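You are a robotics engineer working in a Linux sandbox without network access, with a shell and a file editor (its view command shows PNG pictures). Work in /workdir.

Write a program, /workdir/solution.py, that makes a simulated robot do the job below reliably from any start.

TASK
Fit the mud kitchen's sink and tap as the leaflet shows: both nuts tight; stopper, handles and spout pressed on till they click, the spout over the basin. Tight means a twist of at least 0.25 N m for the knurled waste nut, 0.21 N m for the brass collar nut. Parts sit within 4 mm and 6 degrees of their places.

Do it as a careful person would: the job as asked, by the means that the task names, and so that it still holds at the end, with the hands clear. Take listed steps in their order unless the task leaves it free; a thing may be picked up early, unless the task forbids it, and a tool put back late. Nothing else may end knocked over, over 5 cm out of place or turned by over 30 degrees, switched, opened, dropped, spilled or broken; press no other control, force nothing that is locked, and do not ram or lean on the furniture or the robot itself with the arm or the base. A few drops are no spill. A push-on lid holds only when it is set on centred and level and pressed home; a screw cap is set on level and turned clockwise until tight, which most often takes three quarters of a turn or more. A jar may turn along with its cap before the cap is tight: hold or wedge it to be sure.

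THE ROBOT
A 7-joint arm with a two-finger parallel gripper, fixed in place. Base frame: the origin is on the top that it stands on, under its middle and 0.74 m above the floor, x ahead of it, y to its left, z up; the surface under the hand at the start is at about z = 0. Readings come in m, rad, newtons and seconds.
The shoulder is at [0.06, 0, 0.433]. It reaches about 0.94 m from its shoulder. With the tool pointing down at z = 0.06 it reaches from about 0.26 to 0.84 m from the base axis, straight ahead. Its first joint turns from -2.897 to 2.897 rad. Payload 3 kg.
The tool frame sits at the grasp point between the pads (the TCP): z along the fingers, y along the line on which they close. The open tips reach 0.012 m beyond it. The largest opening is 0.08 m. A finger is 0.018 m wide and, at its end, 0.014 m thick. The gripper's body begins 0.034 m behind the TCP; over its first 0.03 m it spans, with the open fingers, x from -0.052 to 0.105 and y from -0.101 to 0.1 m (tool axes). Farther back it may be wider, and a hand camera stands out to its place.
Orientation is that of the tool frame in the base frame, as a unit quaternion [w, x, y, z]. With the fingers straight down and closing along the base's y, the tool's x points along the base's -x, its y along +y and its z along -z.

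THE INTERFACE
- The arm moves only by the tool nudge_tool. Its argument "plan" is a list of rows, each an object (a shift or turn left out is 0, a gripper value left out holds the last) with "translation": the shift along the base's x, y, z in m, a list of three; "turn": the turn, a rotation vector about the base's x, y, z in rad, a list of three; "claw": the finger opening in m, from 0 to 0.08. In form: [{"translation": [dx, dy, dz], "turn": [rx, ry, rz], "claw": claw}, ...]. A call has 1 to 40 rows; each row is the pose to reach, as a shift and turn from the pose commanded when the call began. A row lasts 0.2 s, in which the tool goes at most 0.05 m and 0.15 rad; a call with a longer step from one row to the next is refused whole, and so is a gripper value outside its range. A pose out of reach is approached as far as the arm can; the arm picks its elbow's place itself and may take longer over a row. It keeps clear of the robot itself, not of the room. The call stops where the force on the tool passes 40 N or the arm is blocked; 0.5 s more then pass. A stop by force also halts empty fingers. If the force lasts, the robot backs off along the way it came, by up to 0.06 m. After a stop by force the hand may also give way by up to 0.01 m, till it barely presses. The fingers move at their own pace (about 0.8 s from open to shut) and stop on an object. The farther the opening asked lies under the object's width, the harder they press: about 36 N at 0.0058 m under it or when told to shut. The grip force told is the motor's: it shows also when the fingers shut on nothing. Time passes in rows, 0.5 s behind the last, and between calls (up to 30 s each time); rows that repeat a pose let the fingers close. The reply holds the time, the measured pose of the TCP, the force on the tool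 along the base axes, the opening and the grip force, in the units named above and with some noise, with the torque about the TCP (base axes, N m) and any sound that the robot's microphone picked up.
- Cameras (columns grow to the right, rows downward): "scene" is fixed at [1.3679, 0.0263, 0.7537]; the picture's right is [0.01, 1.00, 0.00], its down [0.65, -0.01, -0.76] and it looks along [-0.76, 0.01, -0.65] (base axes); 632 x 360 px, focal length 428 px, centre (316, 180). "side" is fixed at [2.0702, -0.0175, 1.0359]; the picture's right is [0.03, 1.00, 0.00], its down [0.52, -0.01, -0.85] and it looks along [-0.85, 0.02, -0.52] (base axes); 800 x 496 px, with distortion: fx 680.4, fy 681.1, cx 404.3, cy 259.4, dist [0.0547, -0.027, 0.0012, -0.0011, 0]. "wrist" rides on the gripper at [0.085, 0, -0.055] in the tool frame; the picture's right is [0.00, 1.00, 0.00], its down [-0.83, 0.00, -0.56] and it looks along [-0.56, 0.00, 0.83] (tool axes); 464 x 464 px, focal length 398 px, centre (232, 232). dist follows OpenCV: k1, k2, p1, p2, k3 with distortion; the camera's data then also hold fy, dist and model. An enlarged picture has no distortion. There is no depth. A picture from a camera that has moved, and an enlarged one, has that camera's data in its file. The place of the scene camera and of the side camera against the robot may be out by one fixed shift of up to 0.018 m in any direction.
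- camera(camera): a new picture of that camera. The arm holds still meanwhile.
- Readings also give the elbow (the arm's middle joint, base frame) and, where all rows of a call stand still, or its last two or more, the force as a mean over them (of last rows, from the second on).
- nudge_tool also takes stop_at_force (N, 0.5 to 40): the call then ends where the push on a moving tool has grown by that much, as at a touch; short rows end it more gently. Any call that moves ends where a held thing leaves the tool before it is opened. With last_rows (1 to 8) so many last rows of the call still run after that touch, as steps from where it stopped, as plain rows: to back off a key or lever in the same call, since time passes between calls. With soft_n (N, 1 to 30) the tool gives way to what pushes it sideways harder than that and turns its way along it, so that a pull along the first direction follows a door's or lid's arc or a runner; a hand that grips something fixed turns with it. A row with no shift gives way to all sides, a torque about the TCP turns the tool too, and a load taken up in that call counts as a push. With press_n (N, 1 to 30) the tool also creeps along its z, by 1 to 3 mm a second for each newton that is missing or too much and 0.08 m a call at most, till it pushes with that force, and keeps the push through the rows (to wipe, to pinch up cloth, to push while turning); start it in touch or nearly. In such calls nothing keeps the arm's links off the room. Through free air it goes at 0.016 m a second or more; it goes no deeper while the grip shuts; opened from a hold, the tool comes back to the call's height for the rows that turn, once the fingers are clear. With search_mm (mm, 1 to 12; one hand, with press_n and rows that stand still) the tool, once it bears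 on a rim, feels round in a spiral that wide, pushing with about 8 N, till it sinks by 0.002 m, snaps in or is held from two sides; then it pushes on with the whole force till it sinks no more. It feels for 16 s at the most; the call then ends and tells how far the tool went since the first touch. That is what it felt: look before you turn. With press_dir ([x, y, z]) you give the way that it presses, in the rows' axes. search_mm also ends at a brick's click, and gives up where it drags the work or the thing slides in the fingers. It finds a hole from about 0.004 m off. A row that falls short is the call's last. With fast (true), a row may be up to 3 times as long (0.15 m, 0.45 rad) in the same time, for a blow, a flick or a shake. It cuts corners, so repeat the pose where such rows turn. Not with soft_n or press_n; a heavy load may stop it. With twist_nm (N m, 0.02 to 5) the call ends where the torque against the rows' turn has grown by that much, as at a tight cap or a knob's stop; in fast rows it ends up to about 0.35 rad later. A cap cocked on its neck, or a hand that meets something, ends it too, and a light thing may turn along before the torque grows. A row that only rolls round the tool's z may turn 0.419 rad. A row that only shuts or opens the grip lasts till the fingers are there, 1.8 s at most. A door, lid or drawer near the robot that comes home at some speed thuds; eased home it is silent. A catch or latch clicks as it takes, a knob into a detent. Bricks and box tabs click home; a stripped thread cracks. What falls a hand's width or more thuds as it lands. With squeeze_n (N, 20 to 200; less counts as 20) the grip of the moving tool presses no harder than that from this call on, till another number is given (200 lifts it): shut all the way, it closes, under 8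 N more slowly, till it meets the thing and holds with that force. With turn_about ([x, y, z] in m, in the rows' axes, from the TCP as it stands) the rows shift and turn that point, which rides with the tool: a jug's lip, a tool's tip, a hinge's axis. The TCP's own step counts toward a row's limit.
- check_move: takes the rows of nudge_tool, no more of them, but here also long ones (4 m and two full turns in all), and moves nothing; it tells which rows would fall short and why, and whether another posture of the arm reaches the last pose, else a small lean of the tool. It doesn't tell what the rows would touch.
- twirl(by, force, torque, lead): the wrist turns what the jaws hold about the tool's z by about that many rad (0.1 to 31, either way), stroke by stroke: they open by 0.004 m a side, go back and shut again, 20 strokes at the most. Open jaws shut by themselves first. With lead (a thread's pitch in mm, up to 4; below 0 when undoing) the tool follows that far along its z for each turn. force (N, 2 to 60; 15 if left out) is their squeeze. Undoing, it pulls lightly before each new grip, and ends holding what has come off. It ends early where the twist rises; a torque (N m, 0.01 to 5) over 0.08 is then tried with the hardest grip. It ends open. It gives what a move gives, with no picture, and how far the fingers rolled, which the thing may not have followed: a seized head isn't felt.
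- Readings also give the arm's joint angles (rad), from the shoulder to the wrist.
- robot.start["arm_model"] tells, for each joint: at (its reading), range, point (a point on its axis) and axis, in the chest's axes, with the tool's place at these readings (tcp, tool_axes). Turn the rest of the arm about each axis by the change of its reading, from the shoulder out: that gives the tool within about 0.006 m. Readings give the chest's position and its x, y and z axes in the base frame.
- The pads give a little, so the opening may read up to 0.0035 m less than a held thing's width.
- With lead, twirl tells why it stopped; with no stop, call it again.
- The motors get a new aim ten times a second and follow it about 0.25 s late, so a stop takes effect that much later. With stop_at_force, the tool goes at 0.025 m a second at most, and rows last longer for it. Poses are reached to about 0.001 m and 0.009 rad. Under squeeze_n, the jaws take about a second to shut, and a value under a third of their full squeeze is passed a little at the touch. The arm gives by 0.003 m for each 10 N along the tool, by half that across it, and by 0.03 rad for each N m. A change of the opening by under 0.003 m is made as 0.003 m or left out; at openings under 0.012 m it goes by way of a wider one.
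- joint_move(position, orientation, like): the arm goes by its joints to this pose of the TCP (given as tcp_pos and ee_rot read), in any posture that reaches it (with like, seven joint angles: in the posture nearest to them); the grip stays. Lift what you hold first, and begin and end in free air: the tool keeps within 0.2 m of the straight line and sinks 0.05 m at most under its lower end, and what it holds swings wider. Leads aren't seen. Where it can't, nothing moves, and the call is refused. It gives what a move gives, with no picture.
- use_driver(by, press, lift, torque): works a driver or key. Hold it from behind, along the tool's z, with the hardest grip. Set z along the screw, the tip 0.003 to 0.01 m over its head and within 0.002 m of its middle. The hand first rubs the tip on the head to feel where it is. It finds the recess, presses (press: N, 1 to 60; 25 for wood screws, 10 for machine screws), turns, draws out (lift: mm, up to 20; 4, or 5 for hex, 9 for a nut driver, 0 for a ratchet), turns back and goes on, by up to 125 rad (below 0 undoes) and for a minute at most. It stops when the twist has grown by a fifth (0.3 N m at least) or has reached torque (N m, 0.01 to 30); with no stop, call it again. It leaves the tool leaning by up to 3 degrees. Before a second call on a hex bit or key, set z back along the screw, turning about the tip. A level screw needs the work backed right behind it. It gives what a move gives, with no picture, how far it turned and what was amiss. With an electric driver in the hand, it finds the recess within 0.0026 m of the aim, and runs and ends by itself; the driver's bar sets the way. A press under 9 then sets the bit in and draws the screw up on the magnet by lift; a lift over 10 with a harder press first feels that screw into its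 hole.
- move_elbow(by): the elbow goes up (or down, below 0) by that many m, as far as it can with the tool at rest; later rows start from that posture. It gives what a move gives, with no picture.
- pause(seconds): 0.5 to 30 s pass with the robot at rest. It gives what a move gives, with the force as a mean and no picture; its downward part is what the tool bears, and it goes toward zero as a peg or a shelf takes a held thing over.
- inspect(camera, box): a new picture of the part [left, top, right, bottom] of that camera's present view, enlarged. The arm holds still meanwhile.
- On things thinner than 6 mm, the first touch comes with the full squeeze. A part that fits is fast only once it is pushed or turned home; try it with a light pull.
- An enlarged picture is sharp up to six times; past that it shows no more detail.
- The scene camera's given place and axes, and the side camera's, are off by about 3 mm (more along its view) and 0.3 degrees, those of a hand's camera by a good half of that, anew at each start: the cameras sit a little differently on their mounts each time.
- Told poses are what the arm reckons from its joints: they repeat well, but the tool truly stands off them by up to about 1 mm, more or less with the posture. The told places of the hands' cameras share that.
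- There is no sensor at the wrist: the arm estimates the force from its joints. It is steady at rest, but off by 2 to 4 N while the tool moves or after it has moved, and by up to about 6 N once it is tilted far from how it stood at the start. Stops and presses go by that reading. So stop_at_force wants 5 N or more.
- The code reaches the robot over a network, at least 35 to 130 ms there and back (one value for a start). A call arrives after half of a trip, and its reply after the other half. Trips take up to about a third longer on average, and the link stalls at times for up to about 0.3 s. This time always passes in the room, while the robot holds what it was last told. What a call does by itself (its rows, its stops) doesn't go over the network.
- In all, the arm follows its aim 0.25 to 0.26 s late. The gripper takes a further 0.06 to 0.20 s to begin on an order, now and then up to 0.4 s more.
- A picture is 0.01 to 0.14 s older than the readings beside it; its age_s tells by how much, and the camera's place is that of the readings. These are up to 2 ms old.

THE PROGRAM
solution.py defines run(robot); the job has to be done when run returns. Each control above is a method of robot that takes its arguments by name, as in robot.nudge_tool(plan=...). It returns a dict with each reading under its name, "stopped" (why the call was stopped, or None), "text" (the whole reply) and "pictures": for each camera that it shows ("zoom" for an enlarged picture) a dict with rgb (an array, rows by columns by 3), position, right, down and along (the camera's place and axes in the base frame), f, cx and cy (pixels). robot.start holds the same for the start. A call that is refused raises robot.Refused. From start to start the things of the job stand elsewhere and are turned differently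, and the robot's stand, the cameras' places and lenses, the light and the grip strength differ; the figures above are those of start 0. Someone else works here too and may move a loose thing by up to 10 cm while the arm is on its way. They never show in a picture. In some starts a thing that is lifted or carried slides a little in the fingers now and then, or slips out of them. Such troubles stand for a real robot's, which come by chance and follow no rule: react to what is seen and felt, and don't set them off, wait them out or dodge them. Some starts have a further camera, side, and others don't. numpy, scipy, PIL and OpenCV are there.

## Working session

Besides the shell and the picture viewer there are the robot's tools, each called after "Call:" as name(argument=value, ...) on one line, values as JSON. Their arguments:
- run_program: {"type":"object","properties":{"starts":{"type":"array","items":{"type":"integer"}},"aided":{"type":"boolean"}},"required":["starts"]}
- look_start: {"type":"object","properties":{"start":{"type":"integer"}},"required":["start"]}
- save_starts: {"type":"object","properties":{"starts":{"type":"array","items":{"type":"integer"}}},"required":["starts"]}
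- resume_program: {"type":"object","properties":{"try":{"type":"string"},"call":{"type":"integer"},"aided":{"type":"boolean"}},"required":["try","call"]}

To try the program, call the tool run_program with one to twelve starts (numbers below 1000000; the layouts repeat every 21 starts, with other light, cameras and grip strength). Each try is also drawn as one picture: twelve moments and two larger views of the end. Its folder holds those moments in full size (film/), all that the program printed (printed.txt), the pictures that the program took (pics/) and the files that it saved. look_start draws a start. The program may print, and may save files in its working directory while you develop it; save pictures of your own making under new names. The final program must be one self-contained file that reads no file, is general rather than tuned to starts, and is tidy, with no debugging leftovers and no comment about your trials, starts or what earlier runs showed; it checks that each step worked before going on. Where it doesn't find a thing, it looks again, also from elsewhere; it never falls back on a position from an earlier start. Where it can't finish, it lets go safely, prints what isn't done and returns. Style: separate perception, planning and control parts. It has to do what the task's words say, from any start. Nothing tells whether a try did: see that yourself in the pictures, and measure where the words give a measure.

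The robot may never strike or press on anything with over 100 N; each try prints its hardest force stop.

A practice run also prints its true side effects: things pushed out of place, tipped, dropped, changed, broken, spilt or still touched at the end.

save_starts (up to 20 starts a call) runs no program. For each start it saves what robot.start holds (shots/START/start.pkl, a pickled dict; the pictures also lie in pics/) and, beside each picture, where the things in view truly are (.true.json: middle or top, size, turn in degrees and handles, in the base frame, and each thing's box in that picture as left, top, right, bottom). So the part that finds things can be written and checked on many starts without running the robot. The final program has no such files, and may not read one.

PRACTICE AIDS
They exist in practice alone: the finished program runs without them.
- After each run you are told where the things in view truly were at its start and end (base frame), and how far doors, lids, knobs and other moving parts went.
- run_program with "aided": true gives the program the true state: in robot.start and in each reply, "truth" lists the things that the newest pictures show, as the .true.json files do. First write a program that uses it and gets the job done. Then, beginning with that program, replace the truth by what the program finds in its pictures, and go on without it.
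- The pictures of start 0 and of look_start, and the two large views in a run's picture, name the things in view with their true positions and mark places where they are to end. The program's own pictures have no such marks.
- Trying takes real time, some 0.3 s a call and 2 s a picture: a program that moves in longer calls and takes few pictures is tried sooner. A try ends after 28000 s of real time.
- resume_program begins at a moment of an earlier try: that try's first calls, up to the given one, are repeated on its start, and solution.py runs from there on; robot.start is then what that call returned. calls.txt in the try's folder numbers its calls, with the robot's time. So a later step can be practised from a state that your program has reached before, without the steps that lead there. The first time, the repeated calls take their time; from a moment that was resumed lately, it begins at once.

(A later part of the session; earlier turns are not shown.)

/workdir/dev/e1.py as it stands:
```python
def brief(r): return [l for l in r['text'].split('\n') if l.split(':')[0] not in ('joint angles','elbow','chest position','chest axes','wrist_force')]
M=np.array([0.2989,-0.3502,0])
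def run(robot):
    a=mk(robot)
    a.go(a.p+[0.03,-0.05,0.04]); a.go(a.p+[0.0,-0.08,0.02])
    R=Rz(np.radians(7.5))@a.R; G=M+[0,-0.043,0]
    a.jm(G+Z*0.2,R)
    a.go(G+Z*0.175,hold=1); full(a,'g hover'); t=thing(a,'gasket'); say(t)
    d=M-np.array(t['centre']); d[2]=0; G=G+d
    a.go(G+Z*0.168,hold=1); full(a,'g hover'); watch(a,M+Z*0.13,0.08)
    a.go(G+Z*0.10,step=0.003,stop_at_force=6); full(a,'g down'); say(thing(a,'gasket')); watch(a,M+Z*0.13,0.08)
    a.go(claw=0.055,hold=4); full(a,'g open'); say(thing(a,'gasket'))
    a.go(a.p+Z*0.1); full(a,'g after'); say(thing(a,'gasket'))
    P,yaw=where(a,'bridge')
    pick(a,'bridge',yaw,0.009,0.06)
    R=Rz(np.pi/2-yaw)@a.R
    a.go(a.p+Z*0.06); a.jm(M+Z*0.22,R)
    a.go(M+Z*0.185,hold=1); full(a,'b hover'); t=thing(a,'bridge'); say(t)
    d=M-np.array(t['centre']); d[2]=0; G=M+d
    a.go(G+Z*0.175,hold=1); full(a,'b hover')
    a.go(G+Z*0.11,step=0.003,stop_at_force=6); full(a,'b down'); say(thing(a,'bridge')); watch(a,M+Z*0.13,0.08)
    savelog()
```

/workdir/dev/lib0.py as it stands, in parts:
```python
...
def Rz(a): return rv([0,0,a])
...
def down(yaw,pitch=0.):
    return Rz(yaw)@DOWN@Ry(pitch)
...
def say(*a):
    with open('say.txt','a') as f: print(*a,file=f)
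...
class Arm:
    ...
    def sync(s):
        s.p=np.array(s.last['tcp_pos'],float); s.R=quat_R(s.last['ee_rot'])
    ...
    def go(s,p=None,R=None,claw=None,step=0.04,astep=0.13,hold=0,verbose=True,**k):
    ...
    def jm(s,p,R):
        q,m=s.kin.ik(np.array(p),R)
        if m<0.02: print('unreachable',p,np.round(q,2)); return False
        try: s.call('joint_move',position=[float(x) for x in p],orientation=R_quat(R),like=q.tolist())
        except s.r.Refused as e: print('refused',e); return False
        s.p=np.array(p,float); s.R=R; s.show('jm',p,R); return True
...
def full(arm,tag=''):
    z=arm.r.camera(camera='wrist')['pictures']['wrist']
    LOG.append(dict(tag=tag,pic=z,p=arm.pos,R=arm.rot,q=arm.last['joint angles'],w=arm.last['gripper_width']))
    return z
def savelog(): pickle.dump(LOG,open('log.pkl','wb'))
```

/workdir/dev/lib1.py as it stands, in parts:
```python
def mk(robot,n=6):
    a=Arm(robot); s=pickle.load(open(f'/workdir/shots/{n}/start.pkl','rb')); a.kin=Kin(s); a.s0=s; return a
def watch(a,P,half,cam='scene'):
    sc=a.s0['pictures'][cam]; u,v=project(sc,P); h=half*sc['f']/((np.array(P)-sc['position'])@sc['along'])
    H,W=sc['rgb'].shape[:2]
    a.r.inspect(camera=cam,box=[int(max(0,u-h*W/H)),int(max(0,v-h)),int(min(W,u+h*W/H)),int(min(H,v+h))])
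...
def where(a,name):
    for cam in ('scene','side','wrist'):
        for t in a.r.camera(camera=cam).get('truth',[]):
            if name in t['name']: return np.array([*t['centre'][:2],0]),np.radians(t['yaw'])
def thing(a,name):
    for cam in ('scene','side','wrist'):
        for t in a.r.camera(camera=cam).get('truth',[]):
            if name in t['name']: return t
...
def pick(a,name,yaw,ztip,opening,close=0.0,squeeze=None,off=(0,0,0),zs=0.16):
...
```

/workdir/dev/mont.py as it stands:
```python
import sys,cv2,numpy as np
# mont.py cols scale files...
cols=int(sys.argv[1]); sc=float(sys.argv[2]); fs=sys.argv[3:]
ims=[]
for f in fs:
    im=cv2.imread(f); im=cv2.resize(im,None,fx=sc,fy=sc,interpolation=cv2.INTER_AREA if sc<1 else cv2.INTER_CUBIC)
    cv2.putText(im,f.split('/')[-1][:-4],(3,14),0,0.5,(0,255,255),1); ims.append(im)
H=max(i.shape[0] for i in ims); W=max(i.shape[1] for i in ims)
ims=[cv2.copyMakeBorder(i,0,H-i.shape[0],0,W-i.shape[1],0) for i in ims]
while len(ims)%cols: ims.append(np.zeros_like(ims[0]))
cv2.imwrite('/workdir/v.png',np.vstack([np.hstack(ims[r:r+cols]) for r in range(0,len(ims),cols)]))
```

View /workdir/v.png

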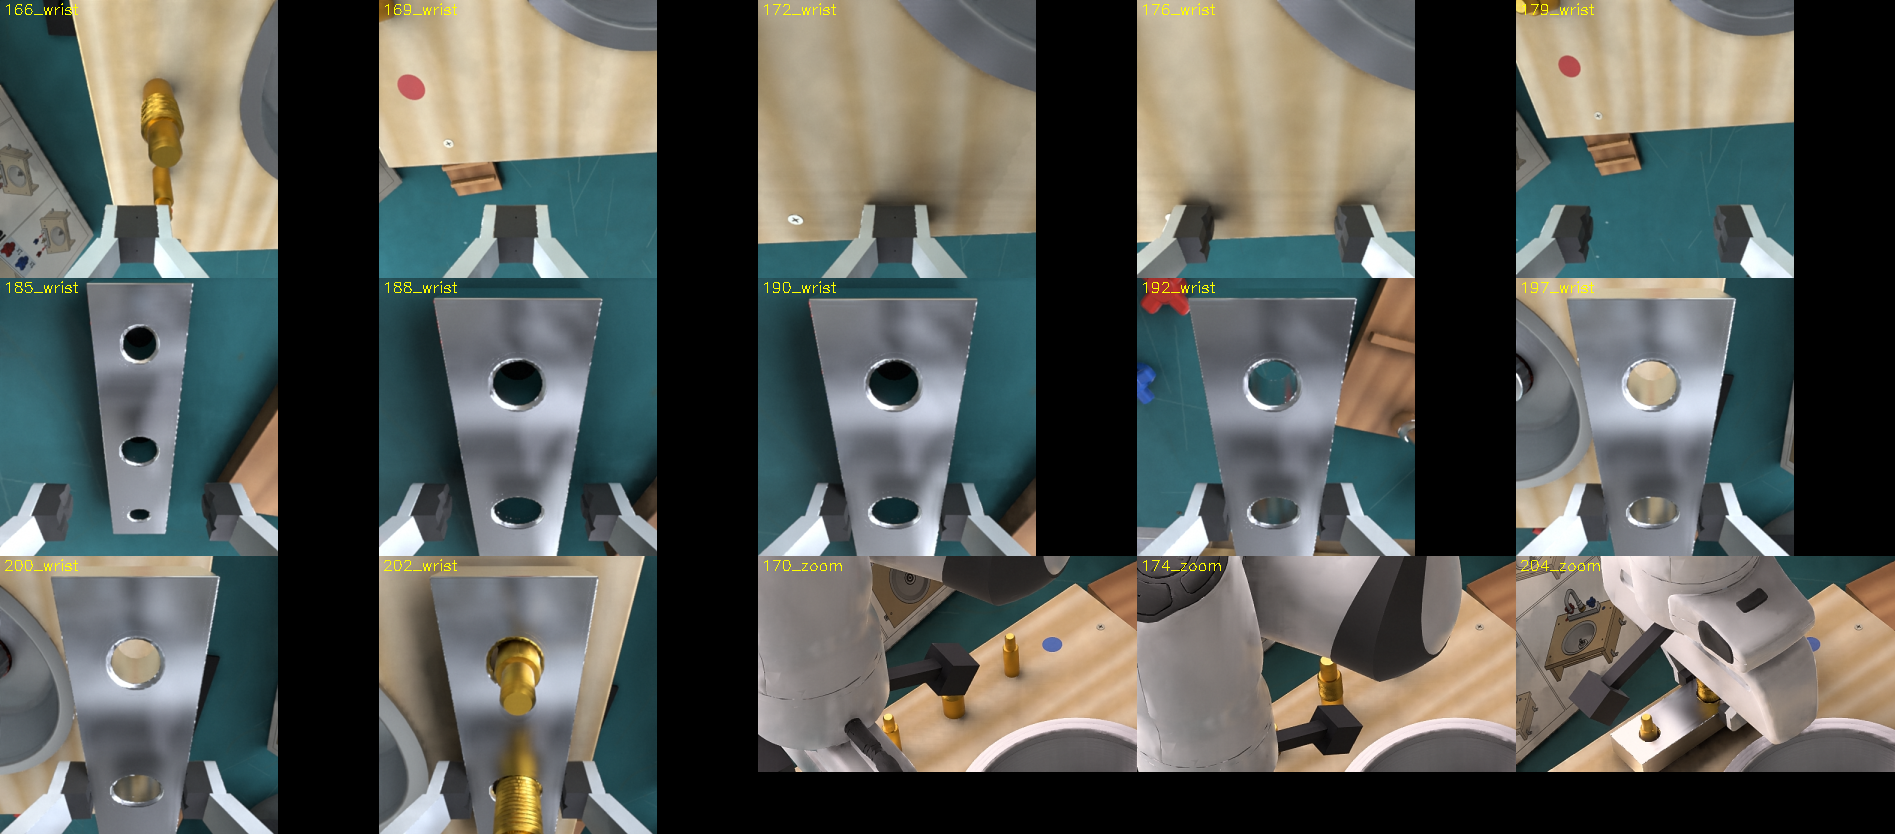

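```bash
cd /workdir; ls runs/018_start6/film; sed -n 132,140p runs/018_start6/calls.txt; python - <<'EOF'
import pickle
L=pickle.load(open('/workdir/runs/017_start6/log.pkl','rb')); print(L[-1]['q'])
L=pickle.load(open('/workdir/runs/018_start6/log.pkl','rb')); print(L[0]['q'])
EOF
```

```text
00_119s.png
01_172s.png
02_182s.png
03_204s.png
04_228s.png
05_229s.png
06_238s.png
07_239s.png
08_239s.png
09_252s.png
10_256s.png
11_262s.png
132 219.7 s nudge_tool
133 223.0 s nudge_tool
134 224.1 s nudge_tool
135 228.0 s joint_move
136 228.9 s nudge_tool
137 229.0 s camera
138 229.0 s camera
139 230.6 s nudge_tool
140 230.6 s camera
[-0.302, 0.119, 0.213, 3.039, 1.122, -0.026, 0.503]
[-0.86, 0.297, -0.155, 2.56, 0.115, 0.297, 0.534]
```

View /workdir/runs/018_start6/film.png

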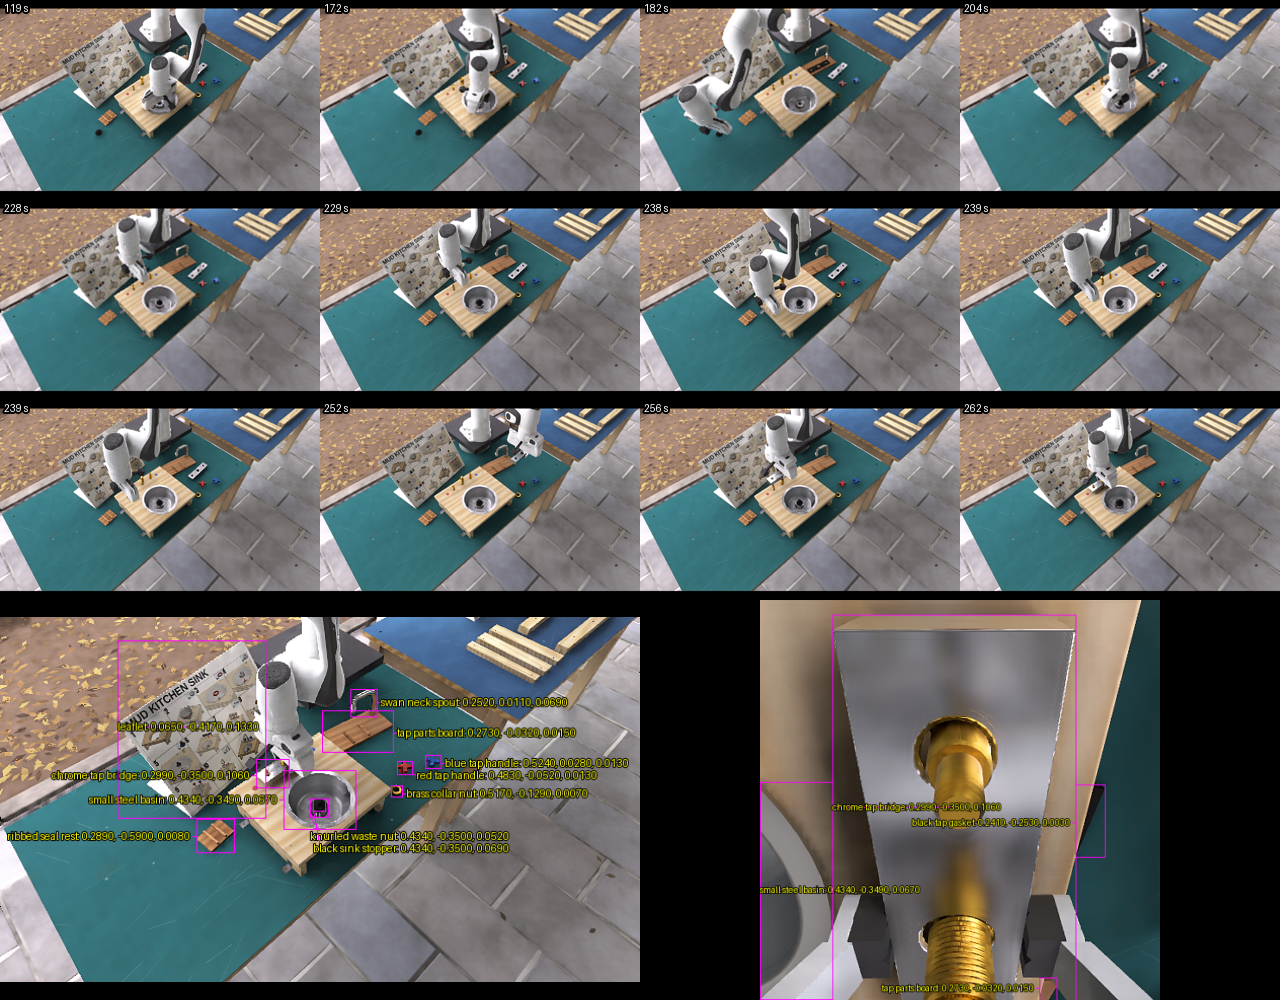

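```bash
cd /workdir; python - <<'EOF'
s=open('dev/e1.py').read()
s=s.replace("a.jm(G+Z*0.2,R)","a.go(G+Z*0.2,R)").replace("a.go(a.p+Z*0.06); a.jm(M+Z*0.22,R)","a.go(a.p+Z*0.06); a.go(M+Z*0.22,R)").replace("yaw,0.009,0.06)","yaw,0.012,0.06)").replace("M+Z*0.185","M+Z*0.188").replace("G+Z*0.175,hold=1); full(a,'b","G+Z*0.178,hold=1); full(a,'b")
open('dev/e1.py','w').write(s)
EOF
cat dev/lib0.py dev/lib1.py dev/e1.py > solution.py
```

```text
(no output)
```

Call:
resume_program(try="runs/017_start6", call=132, aided=true)

```text
start 6: the program ran to its end; ended at 253 s after 43 calls; force stops 0; side effects: sk bridge is still touched; picture: runs/019_start6/film.png
truly, at the start (base frame, m): small steel basin middle [0.474, -0.654, 0.031], turned 86.0 degrees; red waste seal middle [0.289, -0.59, 0.018], turned 98.0 degrees; black tap gasket middle [0.292, -0.055, 0.023], turned 82.0 degrees; chrome tap bridge middle [0.396, 0.01, 0.01], turned 95.0 degrees; knurled waste nut middle [0.259, -0.696, 0.009], turned 88.0 degrees; black sink stopper middle [0.333, -0.673, 0.015], turned 124.0 degrees; brass collar nut middle [0.517, -0.129, 0.007], turned 101.0 degrees; red tap handle middle [0.483, -0.052, 0.013], turned 47.0 degrees; blue tap handle middle [0.524, 0.028, 0.013], turned 120.0 degrees; swan neck spout middle [0.252, 0.01, 0.069], turned -8.0 degrees; leaflet middle [0.065, -0.417, 0.133], turned 100.0 degrees; ribbed seal rest middle [0.289, -0.59, 0.008], turned 98.0 degrees
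truly, at the end (base frame, m): small steel basin middle [0.434, -0.349, 0.067], turned -2.0 degrees; red waste seal middle [0.434, -0.35, 0.041], turned -13.0 degrees; black tap gasket middle [0.299, -0.35, 0.136], turned 90.0 degrees; chrome tap bridge middle [0.299, -0.35, 0.148], turned 90.0 degrees; knurled waste nut middle [0.434, -0.35, 0.052], turned 130.0 degrees; black sink stopper middle [0.434, -0.35, 0.069], turned -164.0 degrees; brass collar nut middle [0.517, -0.129, 0.007], turned 101.0 degrees; red tap handle middle [0.483, -0.052, 0.013], turned 47.0 degrees; blue tap handle middle [0.524, 0.028, 0.013], turned 120.0 degrees; swan neck spout middle [0.252, 0.011, 0.069], turned -9.0 degrees; leaflet middle [0.065, -0.417, 0.133], turned 100.0 degrees; ribbed seal rest middle [0.289, -0.59, 0.008], turned 98.0 degrees; tap parts board middle [0.273, -0.032, 0.015], turned 81.0 degrees
```

```bash
cd /workdir; d=$(ls -d runs/* | tail -1); cut -c1-260 $d/say.txt; python dev/mont.py 5 0.6 $d/pics/*wrist.png $d/pics/*zoom.png; tail -3 $d/calls.txt
```

```text
go [ 315.2 -148.1  185.4] e [-0.6 -0.5  0.2] r [-2 -1  3] F [1.3, 0.8, 0.4] M [-0.22, 0.04, -0.03] w 0.037 30.6
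go [ 316.  -227.7  205.5] e [ 0.2 -0.1  0.3] r [ 0 -3  3] F [1.2, 1.8, -0.4] M [-0.31, 0.16, -0.05] w 0.037 31.5
go [ 297.9 -393.5  199.3] e [-1.  -0.3 -0.7] r [ 1 -4  1] F [1.1, 1.6, 0.4] M [-0.24, 0.0, 0.06] w 0.037 30.6
go [ 298.6 -393.2  174.3] e [-0.3  0.  -0.7] r [ 0 -3  1] F [2.1, 0.6, 0.8] M [-0.15, 0.09, 0.19] w 0.037 30.9
{'name': 'black tap gasket', 'centre': [0.299, -0.351, 0.164], 'size': [0.16, 0.038, 0.005], 'yaw': 90.0, 'tilt': 0, 'foot_top_z': [0.162, 0.167]}
go [ 298.1 -392.7  167.9] e [-0.7 -0.3 -0.1] r [ 0 -3  1] F [2.1, 1.2, 1.6] M [-0.27, 0.14, -0.04] w 0.037 30.5
go [ 298.8 -392.6  145.7] e [ 0.  -0.2 45.7] r [ 3 -3  4] F [-0.8, 1.1, 1.9] M [-0.23, -0.08, 0.08] w 0.037 31.0 stopped in row 9: the force on the tool changed by as much as was asked; the commanded pose now lies on the ro
{'name': 'black tap gasket', 'centre': [0.299, -0.35, 0.136], 'size': [0.16, 0.038, 0.005], 'yaw': 90.0, 'tilt': 0, 'foot_top_z': [0.133, 0.139]}
go [ 298.8 -392.6  145.6] e [ 0.   0.  -0.1] r [0 0 0] F [-0.2, 1.2, 1.8] M [-0.25, -0.11, 0.06] w 0.0548 0.1
{'name': 'black tap gasket', 'centre': [0.299, -0.35, 0.136], 'size': [0.16, 0.038, 0.005], 'yaw': 90.0, 'tilt': 0, 'foot_top_z': [0.133, 0.139]}
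go [ 297.9 -392.3  246.1] e [-0.9  0.3  0.4] r [0 0 0] F [2.6, 0.3, -0.3] M [-0.08, 0.2, 0.04] w 0.0548 0.0
{'name': 'black tap gasket', 'centre': [0.299, -0.35, 0.136], 'size': [0.16, 0.038, 0.005], 'yaw': 90.0, 'tilt': 0, 'foot_top_z': [0.133, 0.139]}
jm [396.1   9.9 220. ] e [ 0.1 -0.1  0. ] r [-1  1  2] F [3.0, 0.1, 1.1] M [0.04, 0.14, -0.07] w 0.0548 0.2
go [395.9  10.3  23.7] e [-0.1  0.3 -0.3] r [-1  1 -1] F [1.3, 0.2, 1.5] M [-0.1, 0.17, 0.05] w 0.0599 0.0
go [395.9  10.2  23.6] e [-0.1  0.2 -0.4] r [-1  1  2] F [2.1, 2.7, 3.3] M [-0.51, 0.28, -0.03] w 0.0377 30.4
go [395.4  10.1 159.5] e [-0.6  0.1 -0.5] r [ 0  3 -1] F [2.5, 0.8, -0.6] M [-0.08, 0.08, 0.06] w 0.0377 31.5
{'name': 'chrome tap bridge', 'centre': [0.396, 0.009, 0.146], 'size': [0.16, 0.038, 0.02], 'yaw': 95.0, 'tilt': 0, 'foot_top_z': [0.136, 0.156]}
go [395.3  10.2 220.1] e [-0.7  0.2  0.1] r [ 0  3 -1] F [1.6, 0.4, -0.9] M [-0.07, 0.09, 0.08] w 0.0377 30.8
go [ 299.1 -351.1  219.6] e [ 0.2 -0.9 -0.4] r [3 0 3] F [1.1, 1.5, -0.8] M [-0.14, 0.06, 0.09] w 0.0377 30.6
go [ 298.6 -350.3  187.4] e [-0.3 -0.1 -0.6] r [3 0 3] F [2.4, 0.8, -0.3] M [-0.12, 0.23, 0.02] w 0.0377 31.1
{'name': 'chrome tap bridge', 'centre': [0.299, -0.351, 0.174], 'size': [0.16, 0.038, 0.02], 'yaw': 90.0, 'tilt': 0, 'foot_top_z': [0.164, 0.184]}
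go [ 298.6 -348.8  178.1] e [-0.2  0.6  0.1] r [3 0 3] F [1.1, 1.3, -0.3] M [-0.26, 0.03, 0.1] w 0.0377 31.1
go [ 298.9 -349.2  161.7] e [ 0.1  0.2 51.7] r [3 0 3] F [2.3, 1.4, 1.5] M [-0.17, 0.08, 0.06] w 0.0377 31.0 stopped in row 7: the force on the tool changed by as much as was asked; the commanded pose now lies on the ro
{'name': 'chrome tap bridge', 'centre': [0.299, -0.35, 0.148], 'size': [0.16, 0.038, 0.02], 'yaw': 90.0, 'tilt': 0, 'foot_top_z': [0.138, 0.158]}
173 252.8 s camera
174 252.9 s camera
175 252.9 s inspect
```

View /workdir/v.png

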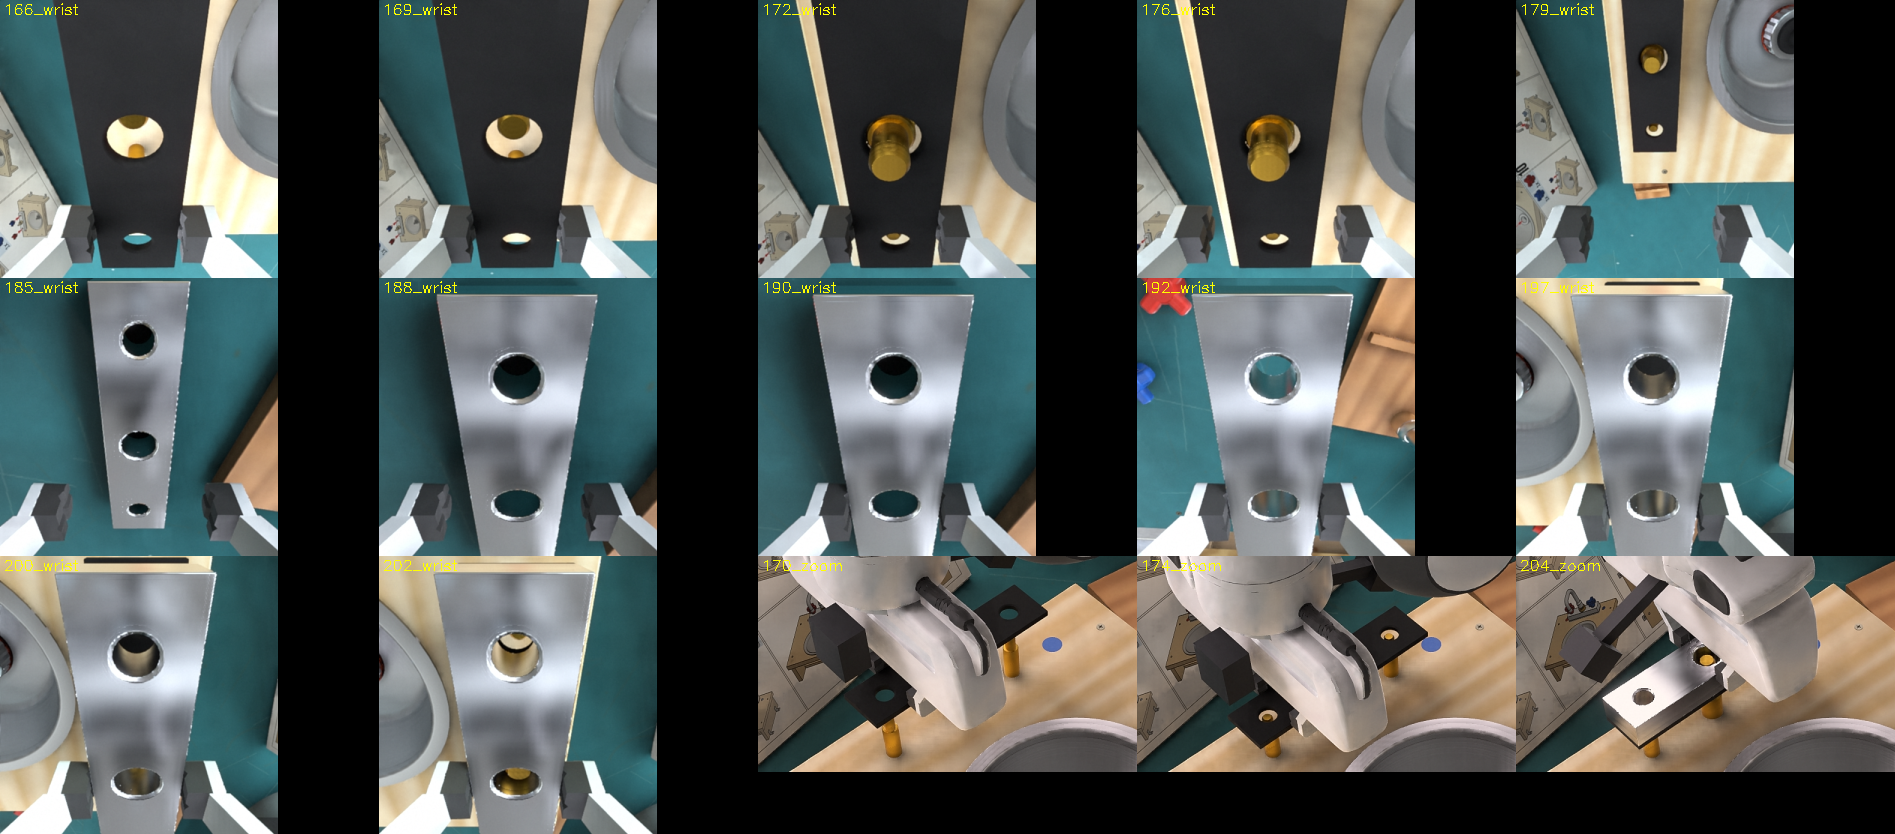

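```bash
cd /workdir; sed -n 132,150p runs/019_start6/calls.txt; cat > dev/e1.py <<'EOF'
def brief(r): return [l for l in r['text'].split('\n') if l.split(':')[0] not in ('joint angles','elbow','chest position','chest axes','wrist_force')]
M=np.array([0.2989,-0.3502,0])
def run(robot):
    a=mk(robot)
    r=a.go(hold=10,press_n=8,search_mm=3); say(*brief(r)); a.sync(); full(a,'g search'); say(thing(a,'gasket')); watch(a,M+Z*0.13,0.08)
    p=a.p.copy(); p[2]=0.10
    a.go(p,step=0.003,stop_at_force=6); full(a,'g down'); say(thing(a,'gasket')); watch(a,M+Z*0.13,0.08)
    a.go(claw=0.055,hold=4); full(a,'g open'); say(thing(a,'gasket'))
    a.go(a.p+Z*0.1); full(a,'g after'); say(thing(a,'gasket'))
    P,yaw=where(a,'bridge')
    pick(a,'bridge',yaw,0.012,0.06)
    R=Rz(np.pi/2-yaw)@a.R
    a.go(a.p+Z*0.06); a.go(M+Z*0.22,R)
    a.go(M+Z*0.188,hold=1); full(a,'b hover'); t=thing(a,'bridge'); say(t)
    G=M+[-0.0003,0.0005,0]
    for z in (0.178,0.172,0.166,0.160,0.154,0.148,0.142):
        a.go(G+Z*z,stop_at_force=8)
        if a.last['stopped']: break
    a.go(G+Z*0.11,step=0.003,stop_at_force=6); full(a,'b down'); say(thing(a,'bridge')); watch(a,M+Z*0.13,0.08)
    savelog()
EOF
cat dev/lib0.py dev/lib1.py dev/e1.py > solution.py
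```

```text
132 219.7 s nudge_tool
133 223.0 s nudge_tool
134 224.1 s nudge_tool
135 225.7 s nudge_tool
136 226.6 s nudge_tool
137 226.7 s camera
138 226.8 s camera
139 227.7 s nudge_tool
140 227.8 s camera
141 227.8 s inspect
142 230.2 s nudge_tool
143 230.2 s camera
144 230.3 s camera
145 230.4 s inspect
146 232.3 s nudge_tool
147 232.4 s camera
148 232.4 s camera
149 233.6 s nudge_tool
150 233.6 s camera
```

Call:
resume_program(try="runs/019_start6", call=142, aided=true)

```text
start 6: the program ran to its end; ended at 271 s after 43 calls; force stops 0; side effects: sk bridge is still touched; picture: runs/020_start6/film.png
truly, at the start (base frame, m): small steel basin middle [0.474, -0.654, 0.031], turned 86.0 degrees; red waste seal middle [0.289, -0.59, 0.018], turned 98.0 degrees; black tap gasket middle [0.292, -0.055, 0.023], turned 82.0 degrees; chrome tap bridge middle [0.396, 0.01, 0.01], turned 95.0 degrees; knurled waste nut middle [0.259, -0.696, 0.009], turned 88.0 degrees; black sink stopper middle [0.333, -0.673, 0.015], turned 124.0 degrees; brass collar nut middle [0.517, -0.129, 0.007], turned 101.0 degrees; red tap handle middle [0.483, -0.052, 0.013], turned 47.0 degrees; blue tap handle middle [0.524, 0.028, 0.013], turned 120.0 degrees; swan neck spout middle [0.252, 0.01, 0.069], turned -8.0 degrees; leaflet middle [0.065, -0.417, 0.133], turned 100.0 degrees; ribbed seal rest middle [0.289, -0.59, 0.008], turned 98.0 degrees
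truly, at the end (base frame, m): small steel basin middle [0.434, -0.349, 0.067], turned -2.0 degrees; red waste seal middle [0.434, -0.35, 0.041], turned -13.0 degrees; black tap gasket middle [0.298, -0.35, 0.117], turned 90.0 degrees; chrome tap bridge middle [0.299, -0.35, 0.131], turned 90.0 degrees; knurled waste nut middle [0.434, -0.35, 0.052], turned 130.0 degrees; black sink stopper middle [0.434, -0.35, 0.069], turned -164.0 degrees; brass collar nut middle [0.517, -0.129, 0.007], turned 101.0 degrees; red tap handle middle [0.483, -0.052, 0.013], turned 47.0 degrees; blue tap handle middle [0.524, 0.028, 0.013], turned 120.0 degrees; swan neck spout middle [0.252, 0.011, 0.069], turned -9.0 degrees; leaflet middle [0.065, -0.417, 0.133], turned 100.0 degrees; ribbed seal rest middle [0.289, -0.59, 0.008], turned 98.0 degrees; tap parts board middle [0.273, -0.032, 0.015], turned 81.0 degrees
```

```bash
cd /workdir; d=$(ls -d runs/* | tail -1); cut -c1-460 $d/say.txt; python dev/mont.py 6 0.5 $d/pics/*wrist.png $d/pics/*zoom.png; tail -3 $d/calls.txt
```

```text
go [ 297.5 -393.7  131.8] e [ -1.4  -0.9 -14. ] r [ 98 -10  -6] F [1.9, 1.3, 0.4] M [-0.19, 0.11, 0.0] w 0.037 30.7 the tool went since the first touch: [-0.0011, -0.001, -0.0133] stopped in row 11: it sank and bears again, or is held from two sides; the commanded pose is now the measured 
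clock: 242.5 tcp_pos: [0.2975, -0.3937, 0.1318] ee_rot: [-0.031, 0.711, 0.701, 0.04] mean force: [1.35, 0.65, 8.53] moment: [-0.19, 0.11, 0.0] gripper_width: 0.037 grasp_force: 30.7 joints allow a turn about the tool's z of: [2.269, -4.887] the tool went since the first touch: [-0.0011, -0.001, -0.0133] stopped in row 11: it sank and bears again, or is held from two sides; the commanded pose is now the measured one
{'name': 'black tap gasket', 'centre': [0.298, -0.351, 0.129], 'size': [0.16, 0.038, 0.005], 'yaw': 89.0, 'tilt': 9, 'foot_top_z': [0.113, 0.144]}
go [ 297.8 -393.8  130.9] e [ 0.3 -0.1 30.9] r [-6  0  0] F [1.9, 0.8, -1.4] M [-0.24, 0.09, 0.02] w 0.037 30.9 stopped in row 2: the force on the tool changed by as much as was asked; the commanded pose now lies on the ro
{'name': 'black tap gasket', 'centre': [0.298, -0.351, 0.128], 'size': [0.16, 0.038, 0.005], 'yaw': 89.0, 'tilt': 9, 'foot_top_z': [0.113, 0.143]}
go [ 297.6 -393.8  131.8] e [-0.2  0.   0.9] r [0 0 0] F [1.7, 1.9, 0.2] M [-0.26, 0.21, 0.01] w 0.0548 0.0
{'name': 'black tap gasket', 'centre': [0.298, -0.351, 0.128], 'size': [0.16, 0.038, 0.005], 'yaw': 89.0, 'tilt': 9, 'foot_top_z': [0.113, 0.143]}
go [ 297.3 -393.2  231.1] e [-0.5  0.6  0.2] r [0 0 1] F [2.4, 1.6, 1.6] M [-0.25, 0.21, 0.02] w 0.0548 0.0
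{'name': 'black tap gasket', 'centre': [0.298, -0.351, 0.128], 'size': [0.16, 0.038, 0.005], 'yaw': 89.0, 'tilt': 9, 'foot_top_z': [0.113, 0.143]}
jm [396.5   9.8 220.6] e [ 0.5 -0.2  0.6] r [ 4 -1 -1] F [1.3, -0.1, 0.5] M [-0.13, 0.07, -0.01] w 0.0548 0.0
go [395.6  10.2  23.7] e [-0.4  0.2 -0.3] r [ 4 -1 -1] F [0.5, 1.4, 1.6] M [-0.23, 0.06, 0.05] w 0.0599 0.1
go [395.6  10.2  23.7] e [-0.4  0.2 -0.3] r [ 1 -1 -1] F [1.6, 1.4, 2.9] M [0.12, 0.13, 0.13] w 0.0377 31.2
go [395.4  10.  159.7] e [-0.6  0.  -0.3] r [ 3  0 -1] F [0.9, 0.4, -1.3] M [-0.03, 0.06, 0.03] w 0.0377 31.0
{'name': 'chrome tap bridge', 'centre': [0.396, 0.01, 0.146], 'size': [0.16, 0.038, 0.02], 'yaw': 95.0, 'tilt': 0, 'foot_top_z': [0.136, 0.156]}
go [395.8   9.3 220.2] e [-0.2 -0.7  0.2] r [ 3  0 -1] F [2.9, 0.8, -1.7] M [-0.05, 0.2, 0.07] w 0.0377 31.3
go [ 298.7 -350.2  219.5] e [-0.2  0.  -0.5] r [0 3 6] F [1.0, 1.6, -0.7] M [-0.1, 0.08, 0.19] w 0.0377 31.0
go [ 298.8 -349.7  187.7] e [-0.1  0.5 -0.3] r [ 3  0 -3] F [1.4, 2.8, -0.4] M [-0.32, 0.04, 0.07] w 0.0377 31.9
{'name': 'chrome tap bridge', 'centre': [0.299, -0.35, 0.174], 'size': [0.16, 0.038, 0.02], 'yaw': 90.0, 'tilt': 0, 'foot_top_z': [0.164, 0.184]}
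go [ 298.6 -349.5  177.9] e [ 0.   0.2 -0.1] r [ 3  0 -3] F [1.4, 1.5, -1.1] M [-0.19, -0.03, 0.08] w 0.0377 31.4
go [ 298.3 -349.4  171.8] e [-0.3  0.3 -0.2] r [ 3  0 -3] F [1.5, 0.8, -0.4] M [-0.08, 0.02, 0.09] w 0.0377 30.9
go [ 298.5 -349.5  166.3] e [-0.1  0.2  0.3] r [ 3  0 -3] F [3.0, 0.3, 0.4] M [-0.13, 0.21, 0.02] w 0.0377 31.3
go [ 298.8 -349.6  159.7] e [ 0.2  0.1 -0.3] r [ 3  0 -3] F [1.6, -0.1, -0.3] M [-0.18, 0.08, 0.13] w 0.0377 30.9
go [ 299.2 -349.3  154.1] e [0.6 0.4 0.1] r [ 3  0 -3] F [0.4, 0.9, 0.1] M [-0.16, -0.04, 0.15] w 0.0377 30.8
go [ 298.6 -349.4  148.1] e [0.  0.3 0.1] r [ 3  0 -3] F [0.7, 0.5, 0.5] M [-0.15, 0.01, 0.06] w 0.0377 30.8
go [ 298.9 -349.3  144.8] e [0.3 0.4 2.8] r [-3  0 -3] F [-0.5, 1.2, 2.1] M [-0.19, -0.09, 0.07] w 0.0377 31.3 stopped in row 1: the force on the tool changed by as much as was asked; the commanded pose now lies on the ro
go [ 298.4 -349.2  144.2] e [-0.2  0.5 34.2] r [0 0 0] F [1.6, 0.3, -0.4] M [-0.06, 0.13, 0.13] w 0.0377 31.0 stopped in row 3: the force on the tool changed by as much as was asked; the commanded pose now lies on the ro
{'name': 'chrome tap bridge', 'centre': [0.299, -0.35, 0.13], 'size': [0.16, 0.038, 0.02], 'yaw': 90.0, 'tilt': 1, 'foot_top_z': [0.118, 0.142]}
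183 270.5 s camera
184 270.5 s camera
185 270.6 s inspect
```

View /workdir/v.png

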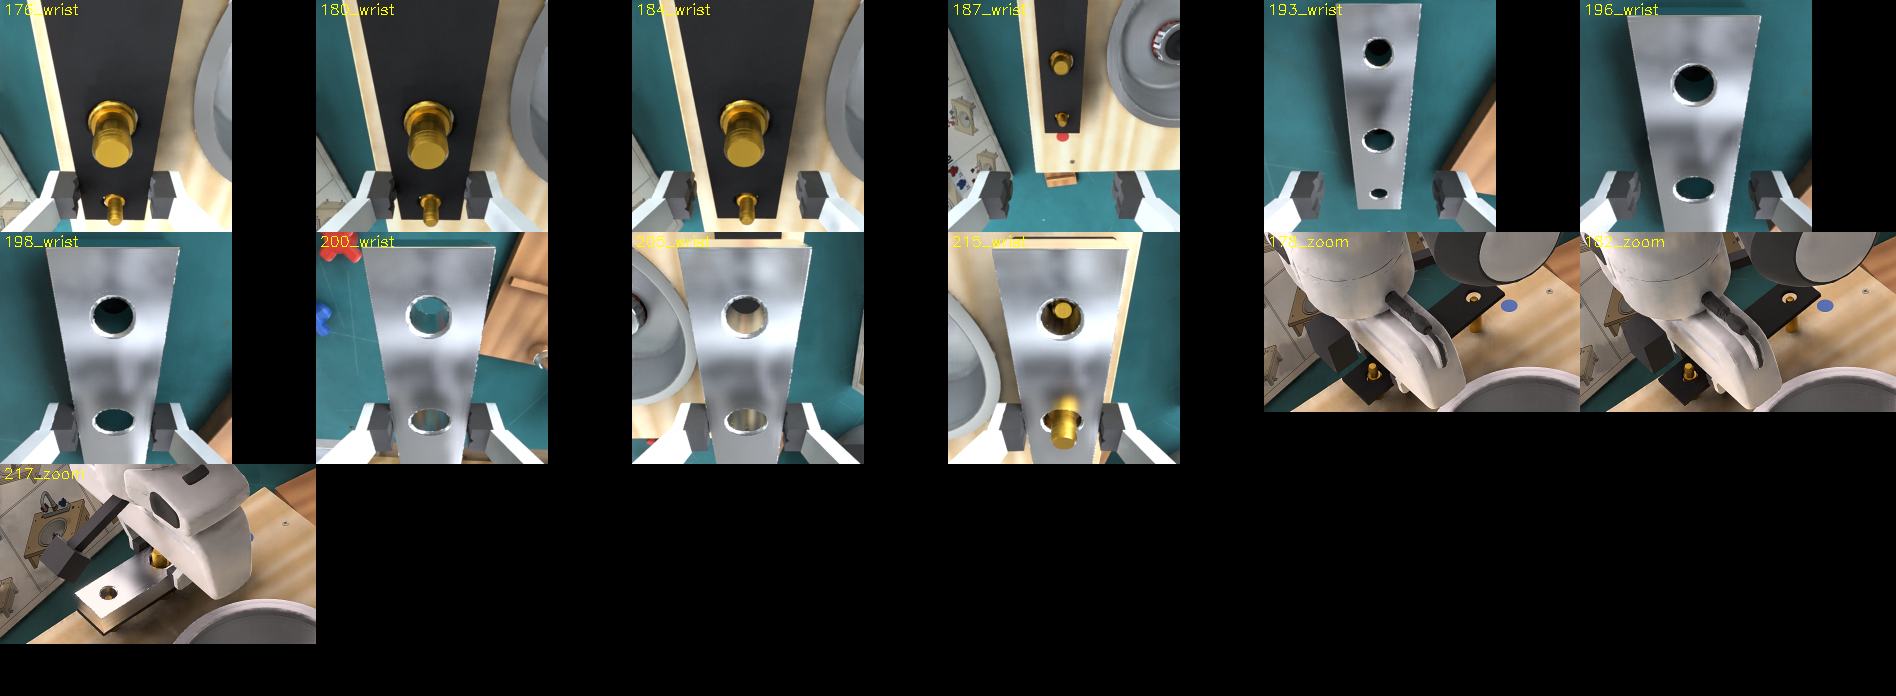

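```bash
cd /workdir; cat > dev/e1.py <<'EOF'
def brief(r): return [l for l in r['text'].split('\n') if l.split(':')[0] not in ('joint angles','elbow','chest position','chest axes','wrist_force')]
def servo(a,G,zs):
    G=np.array(G,float); c=np.zeros(3)
    for z in zs:
        a.go(G+Z*z+c,stop_at_force=7,verbose=False)
        e=a.pos-G; say('   ',z,np.round(e[:2]*1e3,1),np.round(c[:2]*1e3,1),a.last['wrist_force'],a.last['stopped'] and 'STOP')
        if a.last['stopped']: return False
        c[:2]-=0.5*e[:2]
    return True
def run(robot):
    a=mk(robot)
    G=np.array([0.2977,-0.3930,0])
    servo(a,G,np.arange(0.162,0.104,-0.004)); full(a,'g down'); say(thing(a,'gasket')); watch(a,MID+Z*0.13,0.08)
    a.go(claw=0.055,hold=4); full(a,'g open'); say(thing(a,'gasket'))
    a.go(a.p+Z*0.1); full(a,'g after'); say(thing(a,'gasket'))
    P,yaw=where(a,'bridge')
    pick(a,'bridge',yaw,0.012,0.06)
    R=Rz(np.pi/2-yaw)@a.R
    a.go(a.p+Z*0.06); a.go(MID+Z*0.22,R)
    a.go(MID+Z*0.188,hold=1); full(a,'b hover'); t=thing(a,'bridge'); say(t)
    servo(a,MID+[0,0.0006,0],np.arange(0.178,0.11,-0.005)); full(a,'b down'); say(thing(a,'bridge')); watch(a,MID+Z*0.13,0.08)
    a.go(claw=0.055,hold=4); say(thing(a,'bridge'))
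    a.go(a.p+Z*0.1); full(a,'b after')
    pick(a,'collar',-0.3,0.002,0.055)
    a.go(a.p+Z*0.06); a.go(MID+Z*0.22,down(0.))
    a.go(MID+Z*0.175,hold=1); full(a,'c hover'); say(thing(a,'collar'))
    servo(a,MID,np.arange(0.168,0.11,-0.004)); full(a,'c down'); say(thing(a,'collar')); watch(a,MID+Z*0.13,0.08)
    savelog()
EOF
cat dev/lib0.py dev/lib1.py dev/e1.py > solution.py
```

```text
(no output)
```

Call:
resume_program(try="runs/019_start6", call=139, aided=true)

```text
start 6: the program ran to its end; ended at 278 s after 66 calls; force stops 1, the hardest at 126 N; side effects: none; picture: runs/021_start6/film.png
truly, at the start (base frame, m): small steel basin middle [0.474, -0.654, 0.031], turned 86.0 degrees; red waste seal middle [0.289, -0.59, 0.018], turned 98.0 degrees; black tap gasket middle [0.292, -0.055, 0.023], turned 82.0 degrees; chrome tap bridge middle [0.396, 0.01, 0.01], turned 95.0 degrees; knurled waste nut middle [0.259, -0.696, 0.009], turned 88.0 degrees; black sink stopper middle [0.333, -0.673, 0.015], turned 124.0 degrees; brass collar nut middle [0.517, -0.129, 0.007], turned 101.0 degrees; red tap handle middle [0.483, -0.052, 0.013], turned 47.0 degrees; blue tap handle middle [0.524, 0.028, 0.013], turned 120.0 degrees; swan neck spout middle [0.252, 0.01, 0.069], turned -8.0 degrees; leaflet middle [0.065, -0.417, 0.133], turned 100.0 degrees; ribbed seal rest middle [0.289, -0.59, 0.008], turned 98.0 degrees
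truly, at the end (base frame, m): small steel basin middle [0.434, -0.349, 0.067], turned -2.0 degrees; red waste seal middle [0.434, -0.35, 0.041], turned -13.0 degrees; black tap gasket middle [0.298, -0.35, 0.135], turned 90.0 degrees; chrome tap bridge middle [0.298, -0.35, 0.148], turned 90.0 degrees; knurled waste nut middle [0.434, -0.35, 0.052], turned 130.0 degrees; black sink stopper middle [0.434, -0.35, 0.069], turned -164.0 degrees; brass collar nut middle [0.517, -0.129, 0.007], turned 101.0 degrees; red tap handle middle [0.483, -0.052, 0.013], turned 47.0 degrees; blue tap handle middle [0.524, 0.028, 0.013], turned 120.0 degrees; swan neck spout middle [0.252, 0.011, 0.069], turned -9.0 degrees; leaflet middle [0.065, -0.417, 0.133], turned 100.0 degrees; ribbed seal rest middle [0.289, -0.59, 0.008], turned 98.0 degrees; tap parts board middle [0.273, -0.032, 0.015], turned 81.0 degrees
```

```bash
cd /workdir; d=$(ls -d runs/* | tail -1); cut -c1-200 $d/say.txt; python dev/mont.py 6 0.5 $d/pics/*wrist.png $d/pics/*zoom.png; tail -5 $d/calls.txt
```

```text
    0.162 [0.3 0.4] [0. 0.] [2.7, 1.4, 1.8] None
    0.158 [0.4 0.4] [-0.1 -0.2] [1.6, 0.9, 1.0] None
    0.154 [-0.1 -0.3] [-0.3 -0.4] [1.2, 1.1, 0.3] None
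    0.15 [0.1 0. ] [-0.3 -0.3] [1.2, 0.6, 0.2] None
    0.146 [0.2 0. ] [-0.3 -0.3] [0.4, 1.5, 2.1] None
    0.142 [-0.1 -0.2] [-0.4 -0.3] [-0.1, 1.5, -1.7] STOP
{'name': 'black tap gasket', 'centre': [0.298, -0.35, 0.136], 'size': [0.16, 0.038, 0.005], 'yaw': 90.0, 'tilt': 1, 'foot_top_z': [0.132, 0.14]}
go [ 297.6 -393.2  144.9] e [0. 0. 0.] r [0 0 0] F [0.1, 1.3, 1.0] M [-0.28, -0.13, 0.07] w 0.0548 0.0
{'name': 'black tap gasket', 'centre': [0.298, -0.35, 0.136], 'size': [0.16, 0.038, 0.005], 'yaw': 90.0, 'tilt': 1, 'foot_top_z': [0.132, 0.14]}
go [ 297.8 -392.9  245.4] e [0.2 0.3 0.5] r [0 0 0] F [1.6, 1.4, -0.4] M [-0.16, 0.04, 0.01] w 0.0548 0.1
{'name': 'black tap gasket', 'centre': [0.298, -0.35, 0.136], 'size': [0.16, 0.038, 0.005], 'yaw': 90.0, 'tilt': 1, 'foot_top_z': [0.132, 0.14]}
jm [396.5   9.7 220.4] e [ 0.5 -0.3  0.4] r [-1 -1 -1] F [0.2, 0.0, 0.4] M [0.02, -0.05, 0.03] w 0.0548 0.1
go [396.4  10.1  24. ] e [0.4 0.1 0. ] r [ 0  0 -1] F [3.1, 2.4, 1.9] M [-0.29, 0.3, 0.07] w 0.0599 0.0
go [396.4  10.2  24. ] e [0.4 0.2 0. ] r [ 0  0 -1] F [1.7, 2.3, 2.8] M [-0.08, 0.18, 0.03] w 0.0377 30.9
go [396.    9.9 160.3] e [ 0.  -0.1  0.3] r [ 0  0 -1] F [2.4, 1.6, -0.6] M [-0.12, 0.16, -0.07] w 0.0377 30.7
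{'name': 'chrome tap bridge', 'centre': [0.396, 0.01, 0.146], 'size': [0.16, 0.038, 0.02], 'yaw': 95.0, 'tilt': 0, 'foot_top_z': [0.136, 0.156]}
go [395.7  10.1 220.2] e [-0.3  0.1  0.2] r [ 0  0 -1] F [2.0, 1.3, -0.9] M [-0.14, 0.1, -0.01] w 0.0377 30.6
go [ 297.5 -350.4  219.7] e [-0.2  0.  -0.3] r [-4 -1 -3] F [1.1, 1.0, -0.6] M [-0.13, 0.06, 0.0] w 0.0377 30.9
go [ 297.4 -350.3  187.5] e [-0.3  0.1 -0.5] r [-4 -1 -3] F [1.7, 1.9, -0.6] M [-0.26, -0.03, 0.11] w 0.0377 30.8
{'name': 'chrome tap bridge', 'centre': [0.298, -0.351, 0.173], 'size': [0.16, 0.038, 0.02], 'yaw': 90.0, 'tilt': 0, 'foot_top_z': [0.163, 0.184]}
    0.178 [-0.4 -0.5] [0. 0.] [2.4, 0.6, 0.2] None
    0.173 [0.6 0.7] [0.2 0.3] [1.0, 0.0, 0.2] None
    0.16799999999999998 [0.3 0.1] [-0.1 -0.1] [1.0, 1.2, 0.6] None
    0.16299999999999998 [ 0.  -0.3] [-0.2 -0.1] [0.9, 0.7, 1.5] None
    0.15799999999999997 [ 0.1 -0.3] [-0.2  0. ] [2.4, 0.7, 1.6] STOP
{'name': 'chrome tap bridge', 'centre': [0.298, -0.35, 0.148], 'size': [0.16, 0.038, 0.02], 'yaw': 90.0, 'tilt': 0, 'foot_top_z': [0.138, 0.158]}
go [ 297.8 -350.1  162.3] e [ 0.   0.  -0.1] r [0 0 0] F [2.3, 0.5, 2.2] M [-0.16, 0.06, 0.09] w 0.0548 0.1
{'name': 'chrome tap bridge', 'centre': [0.298, -0.35, 0.148], 'size': [0.16, 0.038, 0.02], 'yaw': 90.0, 'tilt': 0, 'foot_top_z': [0.138, 0.158]}
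go [ 298.6 -349.8  262.5] e [0.8 0.3 0.1] r [ 0  0 -1] F [1.5, 1.7, 0.3] M [-0.2, 0.14, 0.07] w 0.0548 0.1
jm [ 517.  -129.3  220.1] e [ 0.  -0.3  0.1] r [-6  1  1] F [2.3, -0.3, 0.2] M [-0.05, 0.2, 0.02] w 0.0548 0.1
go [ 517.8 -128.7   59.7] e [ 0.8  0.3 45.7] r [-3  5 -2] F [1.5, 1.6, 1.5] M [-0.3, 0.12, 0.12] w 0.0548 0.1 stopped in row 1: the force on the tool changed by as much as was asked; the commanded pos
go [ 517.6 -128.9   60.3] e [-0.2 -0.2  0.6] r [8 1 6] F [0.8, 2.0, 1.8] M [-0.34, -0.04, 0.08] w 0.0 23.9
go [ 516.3 -129.   160. ] e [-0.7  0.   0. ] r [8 1 6] F [2.0, 1.2, 0.3] M [-0.07, 0.15, 0.04] w 0.0 24.6
{'name': 'brass collar nut', 'centre': [0.517, -0.129, 0.007], 'size': [0.032, 0.032, 0.013], 'yaw': 101.0, 'tilt': 0, 'foot_top_z': [0.0, 0.013]}
go [ 516.5 -129.5  219.6] e [-0.5 -0.5 -0.4] r [8 1 6] F [1.5, 0.9, 0.1] M [-0.11, 0.0, -0.11] w 0.0 24.2
go [ 296.9 -350.9  220. ] e [-0.8 -0.5  0. ] r [6 2 8] F [2.1, 2.1, 1.1] M [-0.3, 0.14, 0.09] w 0.0 23.5
go [ 297.1 -350.3  174.6] e [-0.6  0.1 -0.4] r [4 6 6] F [2.0, 0.5, 2.5] M [-0.02, 0.15, 0.03] w 0.0 24.1
{'name': 'brass collar nut', 'centre': [0.517, -0.129, 0.007], 'size': [0.032, 0.032, 0.013], 'yaw': 101.0, 'tilt': 0, 'foot_top_z': [0.0, 0.013]}
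    0.168 [-0.4  0.3] [0. 0.] [1.7, 1.2, 2.1] STOP
{'name': 'brass collar nut', 'centre': [0.517, -0.129, 0.007], 'size': [0.032, 0.032, 0.013], 'yaw': 101.0, 'tilt': 0, 'foot_top_z': [0.0, 0.013]}
201 277.2 s camera
202 278.3 s nudge_tool
203 278.4 s camera
204 278.4 s camera
205 278.5 s inspect
```

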